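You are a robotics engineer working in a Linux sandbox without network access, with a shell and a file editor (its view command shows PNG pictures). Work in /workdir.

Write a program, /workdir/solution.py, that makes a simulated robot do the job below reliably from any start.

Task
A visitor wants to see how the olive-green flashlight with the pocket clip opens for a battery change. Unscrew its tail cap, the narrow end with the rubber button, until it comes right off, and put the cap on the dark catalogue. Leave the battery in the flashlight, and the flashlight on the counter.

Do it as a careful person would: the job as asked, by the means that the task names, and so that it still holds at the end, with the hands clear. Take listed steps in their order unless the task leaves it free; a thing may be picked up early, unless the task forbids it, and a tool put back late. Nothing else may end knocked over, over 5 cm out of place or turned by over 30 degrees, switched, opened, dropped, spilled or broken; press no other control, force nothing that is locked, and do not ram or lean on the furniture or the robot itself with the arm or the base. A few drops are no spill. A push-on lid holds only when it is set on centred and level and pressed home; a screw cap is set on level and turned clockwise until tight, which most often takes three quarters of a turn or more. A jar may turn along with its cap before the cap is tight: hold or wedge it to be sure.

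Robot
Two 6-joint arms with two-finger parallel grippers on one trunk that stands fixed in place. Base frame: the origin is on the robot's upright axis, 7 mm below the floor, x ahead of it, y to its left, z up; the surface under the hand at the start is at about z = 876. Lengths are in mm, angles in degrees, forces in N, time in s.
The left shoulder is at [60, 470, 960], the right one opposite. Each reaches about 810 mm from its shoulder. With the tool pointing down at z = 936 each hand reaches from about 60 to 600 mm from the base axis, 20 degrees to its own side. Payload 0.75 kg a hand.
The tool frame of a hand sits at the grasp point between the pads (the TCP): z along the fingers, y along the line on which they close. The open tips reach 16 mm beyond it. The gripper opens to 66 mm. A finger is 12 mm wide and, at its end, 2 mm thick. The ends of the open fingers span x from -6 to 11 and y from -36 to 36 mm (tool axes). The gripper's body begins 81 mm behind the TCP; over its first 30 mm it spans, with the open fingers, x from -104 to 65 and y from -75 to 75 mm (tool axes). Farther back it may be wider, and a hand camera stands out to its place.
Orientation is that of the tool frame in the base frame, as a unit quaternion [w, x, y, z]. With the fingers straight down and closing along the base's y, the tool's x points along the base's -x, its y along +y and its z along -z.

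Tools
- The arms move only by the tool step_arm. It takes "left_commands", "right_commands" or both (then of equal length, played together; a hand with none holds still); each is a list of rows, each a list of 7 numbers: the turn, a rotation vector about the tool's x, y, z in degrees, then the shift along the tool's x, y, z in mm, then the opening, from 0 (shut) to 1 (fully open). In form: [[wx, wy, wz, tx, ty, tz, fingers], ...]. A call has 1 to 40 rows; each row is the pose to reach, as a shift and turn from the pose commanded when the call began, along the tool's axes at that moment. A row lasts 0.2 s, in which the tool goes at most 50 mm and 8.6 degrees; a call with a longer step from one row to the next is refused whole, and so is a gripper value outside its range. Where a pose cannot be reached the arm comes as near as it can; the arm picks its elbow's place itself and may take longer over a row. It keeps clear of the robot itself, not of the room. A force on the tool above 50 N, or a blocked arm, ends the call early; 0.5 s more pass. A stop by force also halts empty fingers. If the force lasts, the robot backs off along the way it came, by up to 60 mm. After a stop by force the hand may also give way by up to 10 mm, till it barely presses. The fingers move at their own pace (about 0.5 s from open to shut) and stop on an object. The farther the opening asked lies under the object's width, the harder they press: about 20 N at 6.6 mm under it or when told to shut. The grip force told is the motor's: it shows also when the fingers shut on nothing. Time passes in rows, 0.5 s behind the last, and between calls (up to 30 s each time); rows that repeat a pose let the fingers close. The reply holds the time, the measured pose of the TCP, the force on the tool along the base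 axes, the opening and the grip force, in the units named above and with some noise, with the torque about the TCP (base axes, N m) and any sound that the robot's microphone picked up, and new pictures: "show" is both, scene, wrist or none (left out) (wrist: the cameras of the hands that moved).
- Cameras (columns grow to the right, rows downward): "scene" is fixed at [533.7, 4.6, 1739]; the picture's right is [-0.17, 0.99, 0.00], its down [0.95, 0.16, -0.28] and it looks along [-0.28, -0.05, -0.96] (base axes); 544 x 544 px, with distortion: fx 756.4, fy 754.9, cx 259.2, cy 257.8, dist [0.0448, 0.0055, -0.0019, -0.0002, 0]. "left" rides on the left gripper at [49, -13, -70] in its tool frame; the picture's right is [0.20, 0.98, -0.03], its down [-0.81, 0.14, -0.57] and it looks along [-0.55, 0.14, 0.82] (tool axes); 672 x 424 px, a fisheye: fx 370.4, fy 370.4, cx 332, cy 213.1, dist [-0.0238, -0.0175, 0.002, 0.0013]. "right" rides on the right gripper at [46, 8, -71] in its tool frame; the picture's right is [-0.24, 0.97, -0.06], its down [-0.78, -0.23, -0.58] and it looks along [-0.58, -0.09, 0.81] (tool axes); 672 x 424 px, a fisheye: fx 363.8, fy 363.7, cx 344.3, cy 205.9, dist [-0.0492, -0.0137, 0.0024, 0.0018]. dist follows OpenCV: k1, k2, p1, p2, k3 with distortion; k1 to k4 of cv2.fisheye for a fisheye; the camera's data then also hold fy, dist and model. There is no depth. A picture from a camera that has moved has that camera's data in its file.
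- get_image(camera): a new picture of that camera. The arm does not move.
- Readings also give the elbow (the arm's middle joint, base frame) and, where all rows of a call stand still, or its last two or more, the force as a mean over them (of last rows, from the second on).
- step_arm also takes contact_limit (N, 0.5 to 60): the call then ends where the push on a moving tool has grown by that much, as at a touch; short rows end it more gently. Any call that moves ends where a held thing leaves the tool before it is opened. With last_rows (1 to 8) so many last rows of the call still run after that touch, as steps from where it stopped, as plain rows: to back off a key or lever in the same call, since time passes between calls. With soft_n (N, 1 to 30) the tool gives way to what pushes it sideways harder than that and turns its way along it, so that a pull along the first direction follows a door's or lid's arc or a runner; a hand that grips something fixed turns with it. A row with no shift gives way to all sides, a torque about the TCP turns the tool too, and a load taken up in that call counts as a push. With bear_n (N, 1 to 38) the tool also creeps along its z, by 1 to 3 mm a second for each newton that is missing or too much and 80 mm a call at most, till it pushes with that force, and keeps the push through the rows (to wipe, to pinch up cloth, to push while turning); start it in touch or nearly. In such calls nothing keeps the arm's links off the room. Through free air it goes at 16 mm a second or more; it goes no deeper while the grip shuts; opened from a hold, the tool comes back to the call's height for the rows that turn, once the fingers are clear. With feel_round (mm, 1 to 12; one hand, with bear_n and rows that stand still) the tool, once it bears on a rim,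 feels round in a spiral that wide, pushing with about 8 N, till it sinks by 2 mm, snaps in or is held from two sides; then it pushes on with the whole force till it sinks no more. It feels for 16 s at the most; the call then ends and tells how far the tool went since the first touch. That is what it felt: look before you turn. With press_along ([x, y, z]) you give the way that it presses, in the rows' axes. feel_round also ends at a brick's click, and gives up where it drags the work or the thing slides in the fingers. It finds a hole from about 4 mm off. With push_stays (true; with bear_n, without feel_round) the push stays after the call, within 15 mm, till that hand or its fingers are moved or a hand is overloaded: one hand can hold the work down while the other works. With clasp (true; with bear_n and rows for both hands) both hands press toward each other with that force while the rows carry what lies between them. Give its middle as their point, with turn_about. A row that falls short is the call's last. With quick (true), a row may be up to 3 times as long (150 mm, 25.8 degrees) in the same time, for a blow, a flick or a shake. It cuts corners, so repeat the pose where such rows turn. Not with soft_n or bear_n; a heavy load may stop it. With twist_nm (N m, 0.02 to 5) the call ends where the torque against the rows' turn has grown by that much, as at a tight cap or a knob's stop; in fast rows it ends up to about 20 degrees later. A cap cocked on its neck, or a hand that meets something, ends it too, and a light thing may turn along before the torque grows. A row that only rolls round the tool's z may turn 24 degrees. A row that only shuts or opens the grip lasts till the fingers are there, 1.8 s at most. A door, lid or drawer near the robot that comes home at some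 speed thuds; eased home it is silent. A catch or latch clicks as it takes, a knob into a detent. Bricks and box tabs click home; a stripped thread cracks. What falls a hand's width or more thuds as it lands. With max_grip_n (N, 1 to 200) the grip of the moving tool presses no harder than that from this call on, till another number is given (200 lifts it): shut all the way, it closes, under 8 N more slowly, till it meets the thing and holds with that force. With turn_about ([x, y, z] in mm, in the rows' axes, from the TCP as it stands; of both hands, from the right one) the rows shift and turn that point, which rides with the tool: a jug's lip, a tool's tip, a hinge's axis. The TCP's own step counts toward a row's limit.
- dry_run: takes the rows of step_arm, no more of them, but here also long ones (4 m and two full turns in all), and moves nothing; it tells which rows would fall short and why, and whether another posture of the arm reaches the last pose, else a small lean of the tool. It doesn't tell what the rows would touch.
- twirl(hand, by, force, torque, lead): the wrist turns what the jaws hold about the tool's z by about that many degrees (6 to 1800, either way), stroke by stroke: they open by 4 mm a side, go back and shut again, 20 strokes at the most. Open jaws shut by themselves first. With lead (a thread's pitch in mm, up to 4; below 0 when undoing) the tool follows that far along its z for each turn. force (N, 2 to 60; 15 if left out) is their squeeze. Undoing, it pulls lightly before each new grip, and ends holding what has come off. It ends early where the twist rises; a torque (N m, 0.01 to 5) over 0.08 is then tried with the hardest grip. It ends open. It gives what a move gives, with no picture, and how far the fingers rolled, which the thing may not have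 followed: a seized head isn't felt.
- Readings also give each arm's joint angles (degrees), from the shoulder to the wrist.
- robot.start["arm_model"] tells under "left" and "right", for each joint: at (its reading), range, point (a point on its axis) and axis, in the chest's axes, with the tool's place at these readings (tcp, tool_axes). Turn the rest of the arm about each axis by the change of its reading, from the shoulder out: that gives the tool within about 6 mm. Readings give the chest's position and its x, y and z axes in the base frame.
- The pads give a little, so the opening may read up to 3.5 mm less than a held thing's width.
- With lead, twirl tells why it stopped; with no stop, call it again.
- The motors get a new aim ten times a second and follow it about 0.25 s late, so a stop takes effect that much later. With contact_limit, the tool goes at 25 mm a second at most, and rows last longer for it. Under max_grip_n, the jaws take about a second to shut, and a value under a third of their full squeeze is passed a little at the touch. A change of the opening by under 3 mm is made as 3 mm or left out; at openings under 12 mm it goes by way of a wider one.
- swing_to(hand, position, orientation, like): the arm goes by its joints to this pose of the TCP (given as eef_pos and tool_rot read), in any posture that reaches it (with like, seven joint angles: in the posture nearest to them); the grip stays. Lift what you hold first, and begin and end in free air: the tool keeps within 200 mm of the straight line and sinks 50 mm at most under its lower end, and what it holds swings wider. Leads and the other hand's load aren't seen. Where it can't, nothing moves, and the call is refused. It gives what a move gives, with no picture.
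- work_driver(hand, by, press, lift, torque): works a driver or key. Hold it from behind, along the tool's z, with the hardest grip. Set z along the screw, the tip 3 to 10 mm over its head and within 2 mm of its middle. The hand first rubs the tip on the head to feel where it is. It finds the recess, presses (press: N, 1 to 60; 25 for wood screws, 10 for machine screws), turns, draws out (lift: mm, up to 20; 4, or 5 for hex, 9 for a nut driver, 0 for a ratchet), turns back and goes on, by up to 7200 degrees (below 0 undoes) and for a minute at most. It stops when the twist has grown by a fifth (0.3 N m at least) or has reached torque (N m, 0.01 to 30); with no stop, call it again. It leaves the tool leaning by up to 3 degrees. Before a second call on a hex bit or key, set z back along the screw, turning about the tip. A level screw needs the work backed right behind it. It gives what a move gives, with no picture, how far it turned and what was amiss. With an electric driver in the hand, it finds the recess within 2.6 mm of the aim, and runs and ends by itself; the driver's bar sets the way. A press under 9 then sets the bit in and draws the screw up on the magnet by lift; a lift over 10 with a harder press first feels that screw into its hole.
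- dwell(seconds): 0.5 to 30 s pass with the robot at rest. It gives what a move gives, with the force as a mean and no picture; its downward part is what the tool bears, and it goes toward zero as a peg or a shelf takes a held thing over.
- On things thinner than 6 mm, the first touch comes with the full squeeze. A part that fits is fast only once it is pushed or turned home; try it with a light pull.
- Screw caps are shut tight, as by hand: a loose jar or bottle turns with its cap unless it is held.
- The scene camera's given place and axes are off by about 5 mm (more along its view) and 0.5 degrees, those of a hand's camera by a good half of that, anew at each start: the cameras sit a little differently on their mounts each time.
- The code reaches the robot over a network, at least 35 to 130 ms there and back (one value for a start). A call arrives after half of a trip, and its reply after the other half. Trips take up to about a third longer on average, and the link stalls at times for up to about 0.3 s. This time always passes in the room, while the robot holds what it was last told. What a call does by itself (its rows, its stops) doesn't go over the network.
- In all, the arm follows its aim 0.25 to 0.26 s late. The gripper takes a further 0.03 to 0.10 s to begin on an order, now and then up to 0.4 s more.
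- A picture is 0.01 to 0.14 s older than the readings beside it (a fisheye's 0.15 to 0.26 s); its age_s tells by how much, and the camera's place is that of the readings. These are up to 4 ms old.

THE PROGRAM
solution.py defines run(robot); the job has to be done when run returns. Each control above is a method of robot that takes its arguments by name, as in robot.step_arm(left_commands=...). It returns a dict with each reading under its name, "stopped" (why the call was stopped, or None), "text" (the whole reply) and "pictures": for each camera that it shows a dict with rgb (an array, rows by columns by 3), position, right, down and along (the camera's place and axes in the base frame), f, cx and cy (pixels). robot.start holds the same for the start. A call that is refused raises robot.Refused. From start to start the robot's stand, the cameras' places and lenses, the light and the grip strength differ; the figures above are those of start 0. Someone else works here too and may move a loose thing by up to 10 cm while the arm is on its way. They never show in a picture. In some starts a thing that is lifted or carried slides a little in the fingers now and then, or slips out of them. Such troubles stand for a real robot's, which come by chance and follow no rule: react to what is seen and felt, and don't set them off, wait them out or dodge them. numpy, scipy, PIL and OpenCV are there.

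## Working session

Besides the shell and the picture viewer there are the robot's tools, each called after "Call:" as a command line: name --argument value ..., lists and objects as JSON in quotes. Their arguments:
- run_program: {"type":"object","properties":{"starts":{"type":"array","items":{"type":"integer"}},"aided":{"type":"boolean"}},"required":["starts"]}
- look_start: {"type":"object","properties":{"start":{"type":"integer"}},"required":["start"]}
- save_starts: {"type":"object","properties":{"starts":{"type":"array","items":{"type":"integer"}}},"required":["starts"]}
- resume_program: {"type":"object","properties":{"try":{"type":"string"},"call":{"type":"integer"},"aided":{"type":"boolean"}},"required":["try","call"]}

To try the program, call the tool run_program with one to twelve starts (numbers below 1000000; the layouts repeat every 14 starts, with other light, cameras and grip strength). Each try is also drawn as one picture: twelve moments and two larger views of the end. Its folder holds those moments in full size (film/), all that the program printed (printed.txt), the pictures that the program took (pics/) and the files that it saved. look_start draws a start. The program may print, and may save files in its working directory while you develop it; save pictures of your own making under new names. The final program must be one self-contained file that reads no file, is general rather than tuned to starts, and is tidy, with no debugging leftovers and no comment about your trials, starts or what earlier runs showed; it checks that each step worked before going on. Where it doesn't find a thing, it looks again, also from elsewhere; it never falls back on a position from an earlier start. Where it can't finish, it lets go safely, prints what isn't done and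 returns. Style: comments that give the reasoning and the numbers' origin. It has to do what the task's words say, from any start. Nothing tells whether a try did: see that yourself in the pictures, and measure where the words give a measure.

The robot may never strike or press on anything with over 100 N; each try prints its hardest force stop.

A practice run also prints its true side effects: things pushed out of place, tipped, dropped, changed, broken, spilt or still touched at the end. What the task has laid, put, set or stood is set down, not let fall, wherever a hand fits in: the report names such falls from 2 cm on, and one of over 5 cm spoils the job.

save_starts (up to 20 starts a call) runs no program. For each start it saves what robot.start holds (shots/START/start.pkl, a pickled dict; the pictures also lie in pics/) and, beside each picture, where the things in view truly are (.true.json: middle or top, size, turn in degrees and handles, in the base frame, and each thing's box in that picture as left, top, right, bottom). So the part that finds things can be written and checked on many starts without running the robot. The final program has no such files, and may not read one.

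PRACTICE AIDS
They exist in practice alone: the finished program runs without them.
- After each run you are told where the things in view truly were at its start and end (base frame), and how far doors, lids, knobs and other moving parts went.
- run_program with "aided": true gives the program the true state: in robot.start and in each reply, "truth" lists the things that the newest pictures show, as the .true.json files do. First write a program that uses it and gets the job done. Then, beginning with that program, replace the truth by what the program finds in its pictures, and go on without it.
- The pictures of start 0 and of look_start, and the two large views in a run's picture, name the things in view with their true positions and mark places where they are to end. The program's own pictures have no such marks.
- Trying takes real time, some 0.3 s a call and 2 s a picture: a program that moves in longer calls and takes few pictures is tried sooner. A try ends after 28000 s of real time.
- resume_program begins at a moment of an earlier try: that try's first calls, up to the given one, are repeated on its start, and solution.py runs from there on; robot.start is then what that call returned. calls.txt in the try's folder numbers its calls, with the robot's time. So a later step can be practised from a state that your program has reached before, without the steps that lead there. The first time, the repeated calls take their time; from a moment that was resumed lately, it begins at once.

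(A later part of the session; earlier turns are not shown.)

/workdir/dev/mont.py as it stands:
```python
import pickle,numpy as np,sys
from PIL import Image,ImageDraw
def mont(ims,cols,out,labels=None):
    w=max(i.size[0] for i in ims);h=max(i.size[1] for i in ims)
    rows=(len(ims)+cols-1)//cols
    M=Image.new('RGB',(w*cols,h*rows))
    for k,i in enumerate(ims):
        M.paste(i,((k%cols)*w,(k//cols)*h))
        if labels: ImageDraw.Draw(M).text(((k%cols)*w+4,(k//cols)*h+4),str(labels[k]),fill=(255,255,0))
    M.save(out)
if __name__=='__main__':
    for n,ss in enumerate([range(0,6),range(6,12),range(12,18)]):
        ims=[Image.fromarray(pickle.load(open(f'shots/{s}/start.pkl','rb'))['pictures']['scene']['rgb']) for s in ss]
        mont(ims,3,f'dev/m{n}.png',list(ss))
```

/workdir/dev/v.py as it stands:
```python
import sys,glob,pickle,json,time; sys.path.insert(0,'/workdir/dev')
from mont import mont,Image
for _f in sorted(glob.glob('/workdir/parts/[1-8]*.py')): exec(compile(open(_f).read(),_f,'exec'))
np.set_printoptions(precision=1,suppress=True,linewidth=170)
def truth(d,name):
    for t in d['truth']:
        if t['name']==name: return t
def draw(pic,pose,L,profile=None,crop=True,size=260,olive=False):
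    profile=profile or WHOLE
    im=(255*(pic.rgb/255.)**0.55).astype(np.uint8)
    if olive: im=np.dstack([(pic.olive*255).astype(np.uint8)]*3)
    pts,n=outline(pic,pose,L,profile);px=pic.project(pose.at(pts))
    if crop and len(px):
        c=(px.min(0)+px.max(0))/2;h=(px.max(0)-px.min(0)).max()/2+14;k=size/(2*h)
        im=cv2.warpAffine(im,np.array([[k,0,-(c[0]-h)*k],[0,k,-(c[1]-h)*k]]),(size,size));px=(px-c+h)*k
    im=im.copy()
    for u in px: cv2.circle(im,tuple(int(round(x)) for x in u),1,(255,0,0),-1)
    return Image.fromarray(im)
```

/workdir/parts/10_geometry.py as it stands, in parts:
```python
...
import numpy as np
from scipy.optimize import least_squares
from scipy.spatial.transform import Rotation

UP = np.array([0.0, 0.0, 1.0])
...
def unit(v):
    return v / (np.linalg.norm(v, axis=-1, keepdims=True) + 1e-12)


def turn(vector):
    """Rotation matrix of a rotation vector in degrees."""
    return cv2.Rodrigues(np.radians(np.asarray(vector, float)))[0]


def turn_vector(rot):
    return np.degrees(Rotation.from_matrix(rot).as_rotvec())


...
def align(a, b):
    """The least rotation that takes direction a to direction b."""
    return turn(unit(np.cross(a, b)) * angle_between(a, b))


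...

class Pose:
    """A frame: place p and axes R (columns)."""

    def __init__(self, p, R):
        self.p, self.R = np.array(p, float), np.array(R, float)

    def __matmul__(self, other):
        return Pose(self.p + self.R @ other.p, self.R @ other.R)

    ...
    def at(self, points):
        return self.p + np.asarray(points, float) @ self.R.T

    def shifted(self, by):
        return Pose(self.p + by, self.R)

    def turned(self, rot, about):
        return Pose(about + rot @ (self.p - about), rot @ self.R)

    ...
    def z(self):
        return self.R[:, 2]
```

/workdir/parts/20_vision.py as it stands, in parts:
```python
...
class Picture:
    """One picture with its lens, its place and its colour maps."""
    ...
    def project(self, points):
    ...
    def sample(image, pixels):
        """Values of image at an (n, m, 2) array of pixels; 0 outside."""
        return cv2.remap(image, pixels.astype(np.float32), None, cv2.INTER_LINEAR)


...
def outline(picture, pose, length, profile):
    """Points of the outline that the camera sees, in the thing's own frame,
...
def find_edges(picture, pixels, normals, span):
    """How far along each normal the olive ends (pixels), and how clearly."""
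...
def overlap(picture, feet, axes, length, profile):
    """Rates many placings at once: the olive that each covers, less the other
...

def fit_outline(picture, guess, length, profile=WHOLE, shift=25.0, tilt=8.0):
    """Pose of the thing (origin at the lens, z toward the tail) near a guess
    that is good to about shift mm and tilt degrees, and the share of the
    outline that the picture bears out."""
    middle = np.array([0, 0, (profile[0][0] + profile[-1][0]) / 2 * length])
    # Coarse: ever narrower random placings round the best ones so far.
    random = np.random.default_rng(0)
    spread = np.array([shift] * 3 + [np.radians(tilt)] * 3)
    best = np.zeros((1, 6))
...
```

```bash
cd /workdir && cut -c1-330 runs/010_start0/printed.txt
```

```text
go               [ 2.9  2.2 -8.4] [-0.1   1.59 -0.67  0.23  0.54  0.09] [14. 12.  8.]
hold             [ 2.9  2.2 -8.4] [-0.1   1.59 -0.67  0.23  0.54  0.09] [14. 12.  6.]
hold             [ 2.9  2.2 -8.4] [-0.1   1.59 -0.67  0.23  0.54  0.09] [13. 13.  7.]
hold             [ 2.9  2.2 -8.4] [-0.1   1.59 -0.67  0.23  0.54  0.09] [13. 11.  7.]
dwell            [ 2.9  2.2 -8.4] [-0.1   1.59 -0.67  0.23  0.54  0.09] [14. 12.  7.]
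10 [0, 0, -30]   [ 2.3  1.1 -4.9] [-0.07  1.28 -0.93 -0.01  0.92  0.29] [13. 10.  5.]
hold             [ 2.3  1.  -5.1] [-0.08  1.27 -0.88 -0.    0.88  0.28] [13.  9.  6.]
3 [0, 0, 30]     [  0.3   0.2 -13.9] [-0.07  1.3   0.6   0.16  0.07  0.01] [-0.  1. -9.]
hold             [  0.5   0.2 -13.3] [-0.09  1.32  0.45  0.17  0.19 -0.01] [  1.  -1. -10.]
3 [0, 0, -30]    [ 1.3  0.5 -5.2] [-0.09  0.92 -0.37  0.08  0.46  0.09] [12. 10.  6.]
hold             [ 1.3  0.5 -5.3] [-0.09  0.93 -0.36  0.08  0.44  0.09] [12. 10.  6.]
3 [23, 19, 0]    [-2.4 -2.1  1.8] [-0.04 -0.69  0.56  0.06  0.03  0.18] [-13. -10.  -9.]
hold             [-2.3 -2.   1.8] [-0.04 -0.66  0.52  0.06  0.04  0.18] [-14. -10.  -8.]
3 [-23, -19, 0]  [ 1.2  1.6 -8.5] [ 0.07  1.32 -0.31 -0.    0.38  0.31] [14. 12.  6.]
hold             [ 1.2  1.6 -8.6] [ 0.07  1.32 -0.29 -0.    0.36  0.31] [15. 11.  6.]
3 [-19, 23, 0]   [ 1.1  0.1 -8.2] [-0.13  1.12 -0.14  0.11  0.42  0.04] [9. 7. 2.]
hold             [ 1.1  0.2 -8.2] [-0.12  1.14 -0.16  0.11  0.42  0.06] [8. 7. 1.]
3 [19, -23, 0]   [ 0.3  2.  -8.3] [ 0.27  1.18 -0.16 -0.23  0.28  0.43] [12. 10.  3.]
hold             [ 0.3  1.9 -8.3] [ 0.2   1.15 -0.12 -0.07  0.23  0.31] [12. 10.  3.]
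2                [  0.1   1.8 -10.4] [ 0.21  1.15  0.29 -0.07 -0.17  0.31] [ 5.  5. -6.]
2                [ -0.4   0.9 -12.7] [ 0.22  1.24  0.51 -0.23 -0.09  0.52] [-0.  1. -9.]
2                [ -0.9   0.5 -13.2] [ 0.2   1.18  0.65 -0.18 -0.06  0.49] [ -0.   2. -11.]
2                [  0.7  -0.1 -12.1] [-0.09  1.22  0.43  0.07 -0.03 -0.03] [ 0.  0. -8.]
-2               [  0.7  -0.1 -10. ] [-0.09  1.19  0.07  0.06  0.37 -0.03] [ 5.  5. -2.]
-2               [ 1.8  0.7 -7.5] [-0.1   1.2  -0.33  0.07  0.4  -0.03] [12. 10.  6.]
-2               [ 1.7  0.5 -7.3] [-0.11  1.16 -0.32  0.04  0.42  0.08] [13. 10.  6.]
-2               [ 1.2  0.3 -7. ] [-0.06  1.   -0.16 -0.02  0.31  0.14] [14. 10.  5.]
{'stopped': None, 'text': 'right hand would fall short: row 2 (row 2: the arm is stretched; short by 335.0 mm and 0.0 degrees; no clear posture reaches the last pose from here)', 'right hand would fall short': 'row 2 (row 2: the arm is stretched; short by 335.0 mm and 0.0 degrees; no clear posture reaches the last pose from here
```

```bash
cd /workdir
python3 - <<'E'
s=open('parts/20_vision.py').read()
i=s.index("def fit_outline")
s=s[:i]+'''def middle_of(profile, length):
    return UP * (profile[0][0] + profile[-1][0]) / 2 * length


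def displaced(pose, middle, x):
    """The pose, shifted by x[:3] and tilted about its middle by x[3:] degrees."""
    return pose.turned(turn(pose.R[:, :2] @ x[3:]), pose.at(middle)).shifted(x[:3])


def displacement(pose, middle, other):
    """The x for which displaced(pose, middle, x) has the axis of other."""
    return np.r_[other.at(middle) - pose.at(middle),
                 turn_vector(align(pose.z, other.z)) @ pose.R[:, :2]]


class Sighting:
    """The outline, fitted to a picture near a guess whose displacement has the
    covariance doubt. The pose has its origin at the lens, z toward the tail."""

    def __init__(self, picture, guess, doubt, length, profile):
        self.picture, self.length, self.profile = picture, length, profile
        self.middle = middle_of(profile, length)
        self.support = 0.0                  # share of the outline that lies on edges
        self.cover = 0.0                    # share of the inside that is olive
        self.doubt = np.eye(5) * 1e6
        spread = np.linalg.cholesky(doubt)
        self.pose = self._place(guess, spread)
        for reach in (4.0, 3.0, 2.0, 1.5, 1.5):
            self._refine(guess, spread, reach)
        score, area = overlap(picture, self.pose.p[None], self.pose.z[None], length, profile)
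        self.cover = float((score[0] / area[0] + 0.6) / 1.6)

    def _place(self, guess, spread):
        """Tries ever narrower random placings round the best ones so far."""
        shape = self.length, self.profile
        size = overlap(self.picture, guess.p[None], guess.z[None], *shape)[1]
        random = np.random.default_rng(0)
        best = np.zeros((1, 5))
        for narrow, count in ((1.0, 6000), (0.4, 3000), (0.2, 2000), (0.08, 1500)):
            tries = best[random.integers(len(best), size=count)] + narrow * random.normal(size=(count, 5))
            x = tries @ spread.T
            axes = unit(guess.z + np.cross(np.radians(x[:, 3:]) @ guess.R[:, :2].T, guess.z))
            feet = guess.at(self.middle) + x[:, :3] - axes * self.middle[2]
            score, area = overlap(self.picture, feet, axes, *shape)
            cost = 0.006 * np.sum(tries ** 2, axis=1) - score / (0.7 * size + 0.3 * area)
            best = tries[np.argsort(cost)[:20]]
        return displaced(guess, self.middle, spread @ best[0])

    def _refine(self, guess, spread, reach):
        """Pulls the outline onto the edges within reach mm of it. The clip, glints
        and fingers hide or falsify some, so edges that lie far off count little."""
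        picture, pose = self.picture, self.pose
        sight = pose.at(self.middle) - picture.pose.p
        per_mm = min(picture.data["f"] / np.linalg.norm(sight), 8)
        points, normals = outline(picture, pose, self.length, self.profile)
        if len(points) < 20:
            self.support = 0.0
            return
        pixels = picture.project(pose.at(points))
        offset, clear = find_edges(picture, pixels, normals, max(3, round(reach * per_mm)))
        effect = slopes(lambda x: np.sum(
            picture.project(displaced(pose, self.middle, x).at(points)) * normals, axis=1), np.zeros(5))
        prior = np.linalg.inv(spread @ spread.T) * 3
        wanted = displacement(pose, self.middle, guess)
        slack = max(0.7, 0.2 * reach * per_mm)
        x = np.zeros(5)
        for wider in (4, 3, 2, 1.5, 1, 1, 1, 1):
            weight = clear / ((wider * slack) ** 2 + (offset - effect @ x) ** 2)
            x = np.linalg.solve(effect.T * weight @ effect + prior,
                                effect.T * weight @ offset + prior @ wanted)
        self.pose = displaced(pose, self.middle, x)
        self.support = float(np.mean((clear > 0.3) & (np.abs(offset - effect @ x) < max(1.2, 0.6 * per_mm))))
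        # Neighbouring edge points err alike, so only a tenth of them count. Blur
        # may shift all of them by 0.3 pixels, and the profile is good to 1.2 %.
        inverse = np.linalg.inv(effect.T * weight @ effect + 1e-6 * np.eye(5))
        swell = 0.3 * inverse @ effect.T @ weight
        depth = np.r_[0.012 * sight, 0, 0]
        self.doubt = 10 * inverse + np.outer(swell, swell) + np.outer(depth, depth) + 0.5 ** 2 * np.eye(5)


def blobs(mask, least):
    """The pixel coordinates of each patch of a mask, largest first."""
    count, labels, stats, _ = cv2.connectedComponentsWithStats(mask.astype(np.uint8))
    order = [i for i in np.argsort(-stats[:, 4]) if i and stats[i, 4] >= least]
    return [np.argwhere(labels == i)[:, ::-1].astype(float) for i in order[:40]]


def on_level(picture, pixels, z):
    """Where the rays of these pixels meet the height z."""
    rays = picture.rays(pixels)
    return picture.pose.p + rays * ((z - picture.pose.p[2]) / np.minimum(rays[:, 2:], -0.05))


'''
open('parts/20_vision.py','w').write(s)
s=open('parts/10_geometry.py').read()
s=s.replace("from scipy.optimize import least_squares\n","")
s=s.replace('''class Pose:''','''def slopes(function, x, step=0.01):
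    """Jacobian by differences."""
    value = function(x)
    return np.array([function(x + step * e) - value for e in np.eye(len(x))]).T / step


class Pose:''')
open('parts/10_geometry.py','w').write(s)
E
cat > dev/t_cat.py <<'E'
from v import *
ims=[];lab=[]
def ortho(pic,c,z,half=240,k=2):
    a,b=np.meshgrid(np.arange(-half,half,k),np.arange(-half,half,k))
    px=pic.project(np.dstack([c[0]+a,c[1]-b,0*a+z]))
    return [pic.sample(m,px) for m in (pic.yellow,pic.green,pic.light)]
for s,cam in [(s,'scene') for s in range(12)]+[(0,'right'),(1,'right'),(2,'left'),(7,'right'),(12,'right'),(13,'right')]:
    d=pickle.load(open(f'shots/{s}/start.pkl','rb'));pic=Picture(d['pictures'][cam])
    T=sum([json.load(open(f'shots/{s}/pics/000_{c}.true.json'))['things'] for c in ('scene','left','right')],[])
    t=[x for x in T if x['name'].startswith('slim clip')][0]
    yw=np.radians(t['yaw']);c=np.array(t['centre'][:2])+130*np.array([np.sin(yw),-np.cos(yw)])
    y,g,v=ortho(pic,c,t['foot_top_z'][0]+9)
    ims.append(Image.fromarray(np.clip(np.dstack([v,(g-y)*800,(g-y>0.06)*200]),0,255).astype(np.uint8)));lab.append((s,cam))
    m=(g-y>.06);print(s,cam,np.round(100*np.percentile(g[m],[10,50,90,99])),np.round(100*np.percentile(y[m],[1,10,50,90])),np.percentile(v[m],[10,50,90,99]))
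mont(ims,6,'dev/m0.png',lab)
E
python3 dev/t_cat.py
```

```text
0 scene [ 4.  7. 12. 54.] [-27.  -7.  -4.  -1.] [ 49.   59.1  81.6 144.4]
1 scene [ 5.  8. 11. 43.] [-16.  -4.  -3.  -1.] [ 58.2  70.2  99.6 124.5]
2 scene [ 5.  7. 10. 26.] [-10.  -5.  -3.  -2.] [ 69.6 104.9 145.5 175.6]
3 scene [ 4. 11. 15. 55.] [-23.  -9.  -6.  -3.] [ 52.5  70.8 126.  162. ]
4 scene [ 6. 10. 15. 40.] [-16.  -6.  -3.  -1.] [ 47.9  54.8  78.7 119.7]
5 scene [ 5. 10. 14. 43.] [-16.  -5.  -4.  -2.] [ 61.4  77.3 122.2 196.8]
6 scene [ 5.  7. 13. 34.] [-13.  -5.  -2.  -1.] [ 65.   85.3 117.4 144.4]
7 scene [ 7. 12. 18. 84.] [-41.  -9.  -4.  -0.] [ 49.5  64.6 103.2 155.5]
8 scene [ 4. 14. 22. 24.] [-11. -10.  -6.  -2.] [ 39.4  41.7  68.3 150. ]
9 scene [ 6. 12. 21. 58.] [-28. -13.  -5.  -1.] [ 43.6  56.9  94.6 137. ]
10 scene [ 5. 10. 18. 70.] [-26.  -8.  -4.  -2.] [ 43.8  56.6 105.6 143.5]
11 scene [ 6.  8. 11. 54.] [-17.  -4.  -3.  -1.] [ 48.1  63.5  87.6 134.3]
0 right [ 5.  9. 16. 38.] [-15.  -7.  -3.  -1.] [ 50.4  81.4 195.6 223. ]
1 right [ 3.  8. 18. 35.] [-13.  -8.  -4.  -1.] [ 28.7  69.3 118.2 181.9]
2 left [ 5. 24. 28. 55.] [-20. -12. -10.  -3.] [ 48.1  52.  109.6 208.9]
7 right [ 4. 11. 19. 39.] [-16. -10.  -5.  -2.] [ 59.8  81.5 146.6 207.9]
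12 right [ 2.  2. 12. 30.] [-9. -7. -6. -3.] [ 83.9 252.8 254.8 255. ]
13 right [ 5. 10. 17. 40.] [-16.  -8.  -4.  -1.] [ 44.7  58.9 118.7 180.1]
```

View /workdir/dev/m0.png

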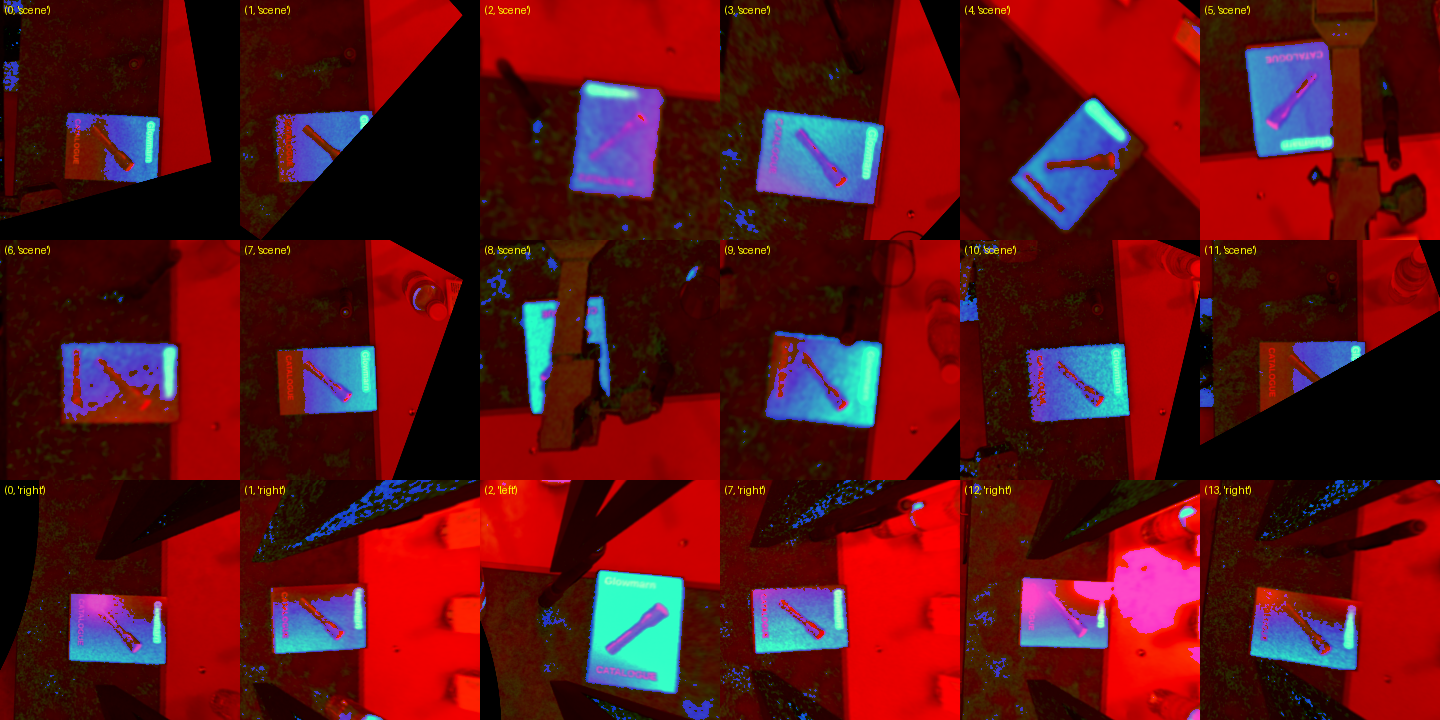

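```bash
cd /workdir && ls -la . parts dev runs && cat parts/*.py
```

```text
.:
total 44
drwxr-xr-x  8 agent agent 4096 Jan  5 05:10 .
drwxr-xr-x 22 root  root  4096 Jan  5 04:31 ..
drwxr-xr-x  2 agent agent 4096 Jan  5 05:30 dev
drwxr-xr-x  2 agent agent 4096 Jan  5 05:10 parts
drwxr-xr-x  2 agent agent 4096 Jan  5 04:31 pics
drwxr-xr-x 12 agent agent 4096 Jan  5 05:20 runs
drwxr-xr-x 22 agent agent 4096 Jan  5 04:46 shots
-rw-r--r--  1 agent agent 6063 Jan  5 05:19 solution.py
drwxr-xr-x  3 agent agent 4096 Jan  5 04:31 start0

dev:
total 5108
drwxr-xr-x 2 agent agent    4096 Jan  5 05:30 .
drwxr-xr-x 8 agent agent    4096 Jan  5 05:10 ..
-rw-r--r-- 1 agent agent     877 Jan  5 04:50 e1.py
-rw-r--r-- 1 agent agent     938 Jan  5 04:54 e2.py
-rw-r--r-- 1 agent agent    1707 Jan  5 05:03 e3.py
-rw-r--r-- 1 agent agent     699 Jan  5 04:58 e4.py
-rw-r--r-- 1 agent agent    1567 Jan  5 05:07 e5.py
-rw-r--r-- 1 agent agent     808 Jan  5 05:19 e6.py
-rw-r--r-- 1 agent agent  202051 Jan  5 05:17 fits.pkl
-rw-r--r-- 1 agent agent  810367 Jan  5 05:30 m0.png
-rw-r--r-- 1 agent agent 1790696 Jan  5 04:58 m1.png
-rw-r--r-- 1 agent agent 2331668 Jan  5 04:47 m2.png
-rw-r--r-- 1 agent agent     683 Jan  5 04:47 mont.py
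-rw-r--r-- 1 agent agent     598 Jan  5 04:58 olive.py
-rw-r--r-- 1 agent agent     854 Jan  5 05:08 rect.py
-rw-r--r-- 1 agent agent     890 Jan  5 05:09 rect2.py
-rw-r--r-- 1 agent agent     837 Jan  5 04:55 showlog.py
-rw-r--r-- 1 agent agent    1089 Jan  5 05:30 t_cat.py
-rw-r--r-- 1 agent agent    1153 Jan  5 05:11 t_col.py
-rw-r--r-- 1 agent agent     952 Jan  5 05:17 t_err.py
-rw-r--r-- 1 agent agent     904 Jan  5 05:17 t_fit.py
-rw-r--r-- 1 agent agent    1899 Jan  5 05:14 t_prof.py
-rw-r--r-- 1 agent agent     952 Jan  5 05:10 v.py
-rw-r--r-- 1 agent agent    5255 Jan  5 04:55 xlib.py

parts:
total 28
drwxr-xr-x 2 agent agent  4096 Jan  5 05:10 .
drwxr-xr-x 8 agent agent  4096 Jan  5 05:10 ..
-rw-r--r-- 1 agent agent  2104 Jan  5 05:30 10_geometry.py
-rw-r--r-- 1 agent agent 14348 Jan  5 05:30 20_vision.py

runs:
total 48
drwxr-xr-x 12 agent agent 4096 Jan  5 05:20 .
drwxr-xr-x  8 agent agent 4096 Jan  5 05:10 ..
drwxr-xr-x  3 agent agent 4096 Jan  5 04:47 002_start1
drwxr-xr-x  4 agent agent 4096 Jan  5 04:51 003_start0
drwxr-xr-x  4 agent agent 4096 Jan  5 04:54 004_start2
drwxr-xr-x  4 agent agent 4096 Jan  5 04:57 005_start2
drwxr-xr-x  4 agent agent 4096 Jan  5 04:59 006_start1
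drwxr-xr-x  4 agent agent 4096 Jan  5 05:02 007_start2
drwxr-xr-x  4 agent agent 4096 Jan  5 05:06 008_start2
drwxr-xr-x  4 agent agent 4096 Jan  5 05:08 009_start13
drwxr-xr-x  4 agent agent 4096 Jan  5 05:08 009_start8
drwxr-xr-x  4 agent agent 4096 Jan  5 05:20 010_start0
import itertools

import cv2
import numpy as np
from scipy.spatial.transform import Rotation

UP = np.array([0.0, 0.0, 1.0])


# ---------------------------------------------------------------- geometry

def unit(v):
    return v / (np.linalg.norm(v, axis=-1, keepdims=True) + 1e-12)


def turn(vector):
    """Rotation matrix of a rotation vector in degrees."""
    return cv2.Rodrigues(np.radians(np.asarray(vector, float)))[0]


def turn_vector(rot):
    return np.degrees(Rotation.from_matrix(rot).as_rotvec())


def rot_y(angle):
    return turn([0, angle, 0])


def rot_z(angle):
    return turn([0, 0, angle])


def angle_between(a, b):
    return float(np.degrees(np.arctan2(np.linalg.norm(np.cross(a, b)), np.dot(a, b))))


def align(a, b):
    """The least rotation that takes direction a to direction b."""
    return turn(unit(np.cross(a, b)) * angle_between(a, b))


def across(v, axis):
    """The part of v that is square to the unit vector axis."""
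    return v - axis * np.sum(v * axis, axis=-1, keepdims=True)


def bearing(v):
    return float(np.degrees(np.arctan2(v[1], v[0])))


def slopes(function, x, step=0.01):
    """Jacobian by differences."""
    value = function(x)
    return np.array([function(x + step * e) - value for e in np.eye(len(x))]).T / step


class Pose:
    """A frame: place p and axes R (columns)."""

    def __init__(self, p, R):
        self.p, self.R = np.array(p, float), np.array(R, float)

    def __matmul__(self, other):
        return Pose(self.p + self.R @ other.p, self.R @ other.R)

    def inverse(self):
        return Pose(-self.R.T @ self.p, self.R.T)

    def at(self, points):
        return self.p + np.asarray(points, float) @ self.R.T

    def shifted(self, by):
        return Pose(self.p + by, self.R)

    def turned(self, rot, about):
        return Pose(about + rot @ (self.p - about), rot @ self.R)

    def toward(self, other, share):
        return Pose(self.p + share * (other.p - self.p),
                    self.R @ turn(share * turn_vector(self.R.T @ other.R)))

    @property
    def z(self):
        return self.R[:, 2]


# ---------------------------------------------------------------- pictures

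def ramp(x, low, high):
    return np.clip((x - low) / (high - low), 0, 1)


class Picture:
    """One picture with its lens, its place and its colour maps."""

    def __init__(self, data):
        self.data = data
        axes = np.array([data["right"], data["down"], data["along"]], float).T
        self.pose = Pose(data["position"], Rotation.from_matrix(axes).as_matrix())
        self.rgb = np.asarray(data["rgb"], np.float32)
        # Colour is judged by ratios of the channels, which shading hardly changes.
        red, green, blue = np.moveaxis(cv2.GaussianBlur(np.log(self.rgb + 4), (0, 0), 1.0), 2, 0)
        self.light = cv2.GaussianBlur(self.rgb.mean(2), (0, 0), 0.7)
        tint = np.dstack([(red + green) / 2 - blue, green - red])
        # The commonest tint of the dim parts is that of the grey mat and robot,
        # and so gives this camera's colour cast.
        dim = tint[(self.light > 28) & (self.light < max(70, np.percentile(self.light, 30)))][::7]
        cast = np.array([np.percentile(dim[:, 0], 25), np.median(dim[:, 1])])
        for _ in range(8):
            cast = np.average(dim, axis=0, weights=np.exp(-np.sum((dim - cast) ** 2, 1) / 0.005))
        self.yellow, self.green = np.moveaxis(tint - np.float32(cast), 2, 0).copy()
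        # Olive is a dark yellow. Carpet and wood are redder, lids lighter, and
        # in near black the tint is only noise.
        self.olive = (ramp(self.yellow, 0.05, 0.13)
                      * ramp(self.green + 0.3 * self.yellow, -0.035, 0.005)
                      * ramp(self.green, 0.25, 0.15)
                      * ramp(self.light, 125, 85) * ramp(self.light, 11, 18))

    def project(self, points):
        x, y, z = np.moveaxis((points - self.pose.p) @ self.pose.R, -1, 0)
        k = self.data["dist"]
        if self.data["model"] == "fisheye":
            r = np.hypot(x, y) + 1e-9
            t = np.arctan2(r, z)
            t2 = np.minimum(t * t, 1.5)
            t = t * (1 + t2 * (k[0] + t2 * (k[1] + t2 * (k[2] + t2 * k[3]))))
            u, v = x / r * t, y / r * t
        else:
            a, b = x / np.maximum(z, 1), y / np.maximum(z, 1)
            r2 = np.minimum(a * a + b * b, 2)
            radial = 1 + r2 * (k[0] + r2 * (k[1] + r2 * k[4]))
            u = a * radial + 2 * k[2] * a * b + k[3] * (r2 + 2 * a * a)
            v = b * radial + 2 * k[3] * a * b + k[2] * (r2 + 2 * b * b)
        return np.stack([self.data["cx"] + self.data["f"] * u,
                         self.data["cy"] + self.data["fy"] * v], -1)

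    def rays(self, pixels):
        uv = ((np.reshape(pixels, (-1, 2)) - [self.data["cx"], self.data["cy"]])
              / [self.data["f"], self.data["fy"]])
        lens = cv2.fisheye if self.data["model"] == "fisheye" else cv2
        flat = lens.undistortPoints(uv[:, None], np.eye(3), np.array(self.data["dist"], float))
        return unit(np.c_[flat.reshape(-1, 2), np.ones(len(uv))]) @ self.pose.R.T

    def shows(self, pixels, margin=0):
        size = np.array(self.light.shape[::-1]) - 1
        return np.all((pixels >= margin) & (pixels <= size - margin), axis=-1)

    @staticmethod
    def sample(image, pixels):
        """Values of image at an (n, m, 2) array of pixels; 0 outside."""
        return cv2.remap(image, pixels.astype(np.float32), None, cv2.INTER_LINEAR)


# ---------------------------------------------------------------- the flashlight's outline

# (height, radius) from the lens end, in shares of the length from the lens to
# the cap's top; measured on side views. The length itself is found by looking.
BODY = [(0.03, 0.106), (0.26, 0.106), (0.355, 0.082), (0.385, 0.076), (0.825, 0.074)]
CAP = [(0.826, 0.086), (0.927, 0.087), (0.982, 0.082), (1.0, 0.071)]
BUTTON = (1.001, 0.055)
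WHOLE = BODY + CAP


def outline(picture, pose, length, profile):
    """Points of the outline that the camera sees, in the thing's own frame,
    and for each the direction in the picture that leads out of the olive."""
    height, radius = np.array(profile).T * length
    eye = pose.inverse().at(picture.pose.p)
    toward, off_axis = np.arctan2(eye[1], eye[0]), np.hypot(eye[0], eye[1]) + 1e-6

    def ring(h, r, a):
        return np.stack(np.broadcast_arrays(r * np.cos(toward + a), r * np.sin(toward + a), h), -1)

    def see(points):
        return picture.project(pose.at(points))

    # Candidates: each rim, and on each cone the two lines that a ray grazes.
    around = np.linspace(0, 2 * np.pi, 36, endpoint=False)
    points = [ring(h, r, around) for h, r in zip(height, radius)]
    onward = [ring(h, r, around + 0.02) for h, r in zip(height, radius)]
    solid = np.zeros(np.array(picture.light.shape) * 2, np.uint8)
    for i in range(len(height) - 1):
        steps = int((height[i + 1] - height[i]) / 2.5)
        slope = (radius[i + 1] - radius[i]) / (height[i + 1] - height[i])
        graze = (radius[i] + slope * (eye[2] - height[i])) / off_axis
        h = np.linspace(height[i], height[i + 1], steps + 2)
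        r = np.interp(h, height, radius)
        discs = see(ring(h[:, None], r[:, None], around)).clip(-2000, 2000)
        for k in range(0, steps + 1, 3):
            hull = cv2.convexHull(np.int32(discs[k:k + 4].reshape(-1, 2) * 32))
            cv2.fillConvexPoly(solid, hull, 1, shift=4)
        if steps and abs(graze) < 1:
            for a in (np.arccos(graze), -np.arccos(graze)):
                points.append(ring(h[1:-1], r[1:-1], a))
                onward.append(ring(h[1:-1] + 0.3, r[1:-1] + 0.3 * slope, a))
    points, onward = np.concatenate(points), np.concatenate(onward)
    pixels = see(points)
    normals = unit(see(onward) - pixels)[:, ::-1] * [1, -1]
    # Those with the thing on one side only belong to the outline.
    sides = picture.sample(solid, 2 * (pixels[:, None] + normals[:, None] * [[1.3], [-1.3]]))
    normals[sides[:, 0] > 0] *= -1
    keep = (sides[:, 0] != sides[:, 1]) & picture.shows(pixels, 4)
    points, normals = points[keep], normals[keep]
    # From above, the grey button is a sharp ring inside the cap.
    if profile[-1] == CAP[-1] and eye[2] - length > 0.7 * off_axis:
        button = ring(BUTTON[0] * length, BUTTON[1] * length, around)
        pixels = see(button)
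        points = np.r_[points, button]
        normals = np.r_[normals, unit(pixels.mean(0) - pixels)]
    return points, normals


def find_edges(picture, pixels, normals, span):
    """How far along each normal the olive ends (pixels), and how clearly."""
    steps = np.arange(-span - 5, span + 5.1, 0.5)
    line = pixels[:, None] + normals[:, None] * steps[:, None]
    tangents = (normals[:, ::-1] * [1, -1])[:, None]
    olive, light, yellow = (sum(picture.sample(image, line + k * tangents) for k in (-1.5, 0, 1.5)) / 3
                            for image in (picture.olive, picture.light, picture.yellow))
    # The olive map tells which edge is meant, the sharper brightness where it is.
    olive = cv2.blur(olive, (9, 1))
    inside, outside = olive[:, 4:-16], olive[:, 16:-4]
    slope = np.hypot((light[:, 11:-7] - light[:, 7:-11]) / 50, (yellow[:, 11:-7] - yellow[:, 7:-11]) * 1.5)
    before, here, after = slope[:, :-2], slope[:, 1:-1], slope[:, 2:]
    clear = ((here >= before) & (here > after)) * ramp(here, 0.02, 0.14) \
        * (0.2 + 0.8 * ramp(inside - outside, 0, 0.5)) * (1 - outside)
    steps = steps[10:-10]
    best = np.arange(len(pixels)), np.argmax(clear * here ** 0.2 * np.exp(-(steps / span) ** 2), axis=1)
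    fine = 0.25 * (after[best] - before[best]) / (2 * here[best] - before[best] - after[best] + 1e-6)
    return steps[best[1]] + np.clip(fine, -0.25, 0.25), clear[best]


def overlap(picture, feet, axes, length, profile):
    """Rates many placings at once: the olive that each covers, less the other
    colours that it covers, and all that it covers (as solid angles)."""
    height, radius = np.array(profile).T * length
    slices = 16
    thick = (height[-1] - height[0]) / slices
    h = np.r_[height[0] + thick * (np.arange(slices) + 0.5), height[0], height[-1]]
    r = np.interp(np.minimum(h, height[-1] - 3), height, radius)
    middle = feet[:, None] + axes[:, None] * h[:, None]
    sight = middle - picture.pose.p
    far = np.linalg.norm(sight, axis=2)
    steep = -np.sum(sight * axes[:, None], 2) / far
    side = unit(np.cross(axes, sight[:, 0]))[:, None] * r[:, None]
    out = unit(across(sight[:, 0], axes))[:, None] * (r[-2:] * [-1, 1])[:, None] * np.sign(steep[:, -2:, None])

    def gain(points):
        # Fingers and glints may hide olive, so other colours count less.
        pixels = picture.project(points)
        return 1.6 * picture.sample(picture.olive, pixels) - 0.6 * picture.shows(pixels)

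    # A strip along the axis, and half a disc at each end.
    area = np.c_[2 * r[:-2] * thick * np.sqrt(1 - steep[:, :-2] ** 2),
                 np.pi / 2 * r[-2:] ** 2 * np.abs(steep[:, -2:])] / far ** 2
    strip = sum(gain((middle + k * side)[:, :-2]) for k in (-0.88, -0.44, 0, 0.44, 0.88)) / 5
    ends = sum(gain(middle[:, -2:] + a * side[:, -2:] + b * out)
               for a, b in ((-0.8, 0.3), (0, 0.85), (0.8, 0.3))) / 3
    score = np.sum(area * np.c_[strip, ends], axis=1)
    if profile[-1] == CAP[-1]:
        button = np.pi * (BUTTON[1] * length / far[:, -1]) ** 2 * np.maximum(steep[:, -1], 0)
        score -= 1.5 * button * gain(middle[:, -1:] + axes[:, None])[:, 0]
    return score, area.sum(1)


def middle_of(profile, length):
    return UP * (profile[0][0] + profile[-1][0]) / 2 * length


def displaced(pose, middle, x):
    """The pose, shifted by x[:3] and tilted about its middle by x[3:] degrees."""
    return pose.turned(turn(pose.R[:, :2] @ x[3:]), pose.at(middle)).shifted(x[:3])


def displacement(pose, middle, other):
    """The x for which displaced(pose, middle, x) has the axis of other."""
    return np.r_[other.at(middle) - pose.at(middle),
                 turn_vector(align(pose.z, other.z)) @ pose.R[:, :2]]


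class Sighting:
    """The outline, fitted to a picture near a guess whose displacement has the
    covariance doubt. The pose has its origin at the lens, z toward the tail."""

    def __init__(self, picture, guess, doubt, length, profile):
        self.picture, self.length, self.profile = picture, length, profile
        self.middle = middle_of(profile, length)
        self.support = 0.0                  # share of the outline that lies on edges
        self.cover = 0.0                    # share of the inside that is olive
        self.doubt = np.eye(5) * 1e6
        spread = np.linalg.cholesky(doubt)
        self.pose = self._place(guess, spread)
        for reach in (4.0, 3.0, 2.0, 1.5, 1.5):
            self._refine(guess, spread, reach)
        score, area = overlap(picture, self.pose.p[None], self.pose.z[None], length, profile)
        self.cover = float((score[0] / area[0] + 0.6) / 1.6)

    def _place(self, guess, spread):
        """Tries ever narrower random placings round the best ones so far."""
        shape = self.length, self.profile
        size = overlap(self.picture, guess.p[None], guess.z[None], *shape)[1]
        random = np.random.default_rng(0)
        best = np.zeros((1, 5))
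        for narrow, count in ((1.0, 6000), (0.4, 3000), (0.2, 2000), (0.08, 1500)):
            tries = best[random.integers(len(best), size=count)] + narrow * random.normal(size=(count, 5))
            x = tries @ spread.T
            axes = unit(guess.z + np.cross(np.radians(x[:, 3:]) @ guess.R[:, :2].T, guess.z))
            feet = guess.at(self.middle) + x[:, :3] - axes * self.middle[2]
            score, area = overlap(self.picture, feet, axes, *shape)
            cost = 0.006 * np.sum(tries ** 2, axis=1) - score / (0.7 * size + 0.3 * area)
            best = tries[np.argsort(cost)[:20]]
        return displaced(guess, self.middle, spread @ best[0])

    def _refine(self, guess, spread, reach):
        """Pulls the outline onto the edges within reach mm of it. The clip, glints
        and fingers hide or falsify some, so edges that lie far off count little."""
        picture, pose = self.picture, self.pose
        sight = pose.at(self.middle) - picture.pose.p
        per_mm = min(picture.data["f"] / np.linalg.norm(sight), 8)
        points, normals = outline(picture, pose, self.length, self.profile)
        if len(points) < 20:
            self.support = 0.0
            return
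        pixels = picture.project(pose.at(points))
        offset, clear = find_edges(picture, pixels, normals, max(3, round(reach * per_mm)))
        effect = slopes(lambda x: np.sum(
            picture.project(displaced(pose, self.middle, x).at(points)) * normals, axis=1), np.zeros(5))
        prior = np.linalg.inv(spread @ spread.T) * 3
        wanted = displacement(pose, self.middle, guess)
        slack = max(0.7, 0.2 * reach * per_mm)
        x = np.zeros(5)
        for wider in (4, 3, 2, 1.5, 1, 1, 1, 1):
            weight = clear / ((wider * slack) ** 2 + (offset - effect @ x) ** 2)
            x = np.linalg.solve(effect.T * weight @ effect + prior,
                                effect.T * weight @ offset + prior @ wanted)
        self.pose = displaced(pose, self.middle, x)
        self.support = float(np.mean((clear > 0.3) & (np.abs(offset - effect @ x) < max(1.2, 0.6 * per_mm))))
        # Neighbouring edge points err alike, so only a tenth of them count. Blur
        # may shift all of them by 0.3 pixels, and the profile is good to 1.2 %.
        inverse = np.linalg.inv(effect.T * weight @ effect + 1e-6 * np.eye(5))
        swell = 0.3 * inverse @ effect.T @ weight
        depth = np.r_[0.012 * sight, 0, 0]
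        self.doubt = 10 * inverse + np.outer(swell, swell) + np.outer(depth, depth) + 0.5 ** 2 * np.eye(5)


def blobs(mask, least):
    """The pixel coordinates of each patch of a mask, largest first."""
    count, labels, stats, _ = cv2.connectedComponentsWithStats(mask.astype(np.uint8))
    order = [i for i in np.argsort(-stats[:, 4]) if i and stats[i, 4] >= least]
    return [np.argwhere(labels == i)[:, ::-1].astype(float) for i in order[:40]]


def on_level(picture, pixels, z):
    """Where the rays of these pixels meet the height z."""
    rays = picture.rays(pixels)
    return picture.pose.p + rays * ((z - picture.pose.p[2]) / np.minimum(rays[:, 2:], -0.05))
```

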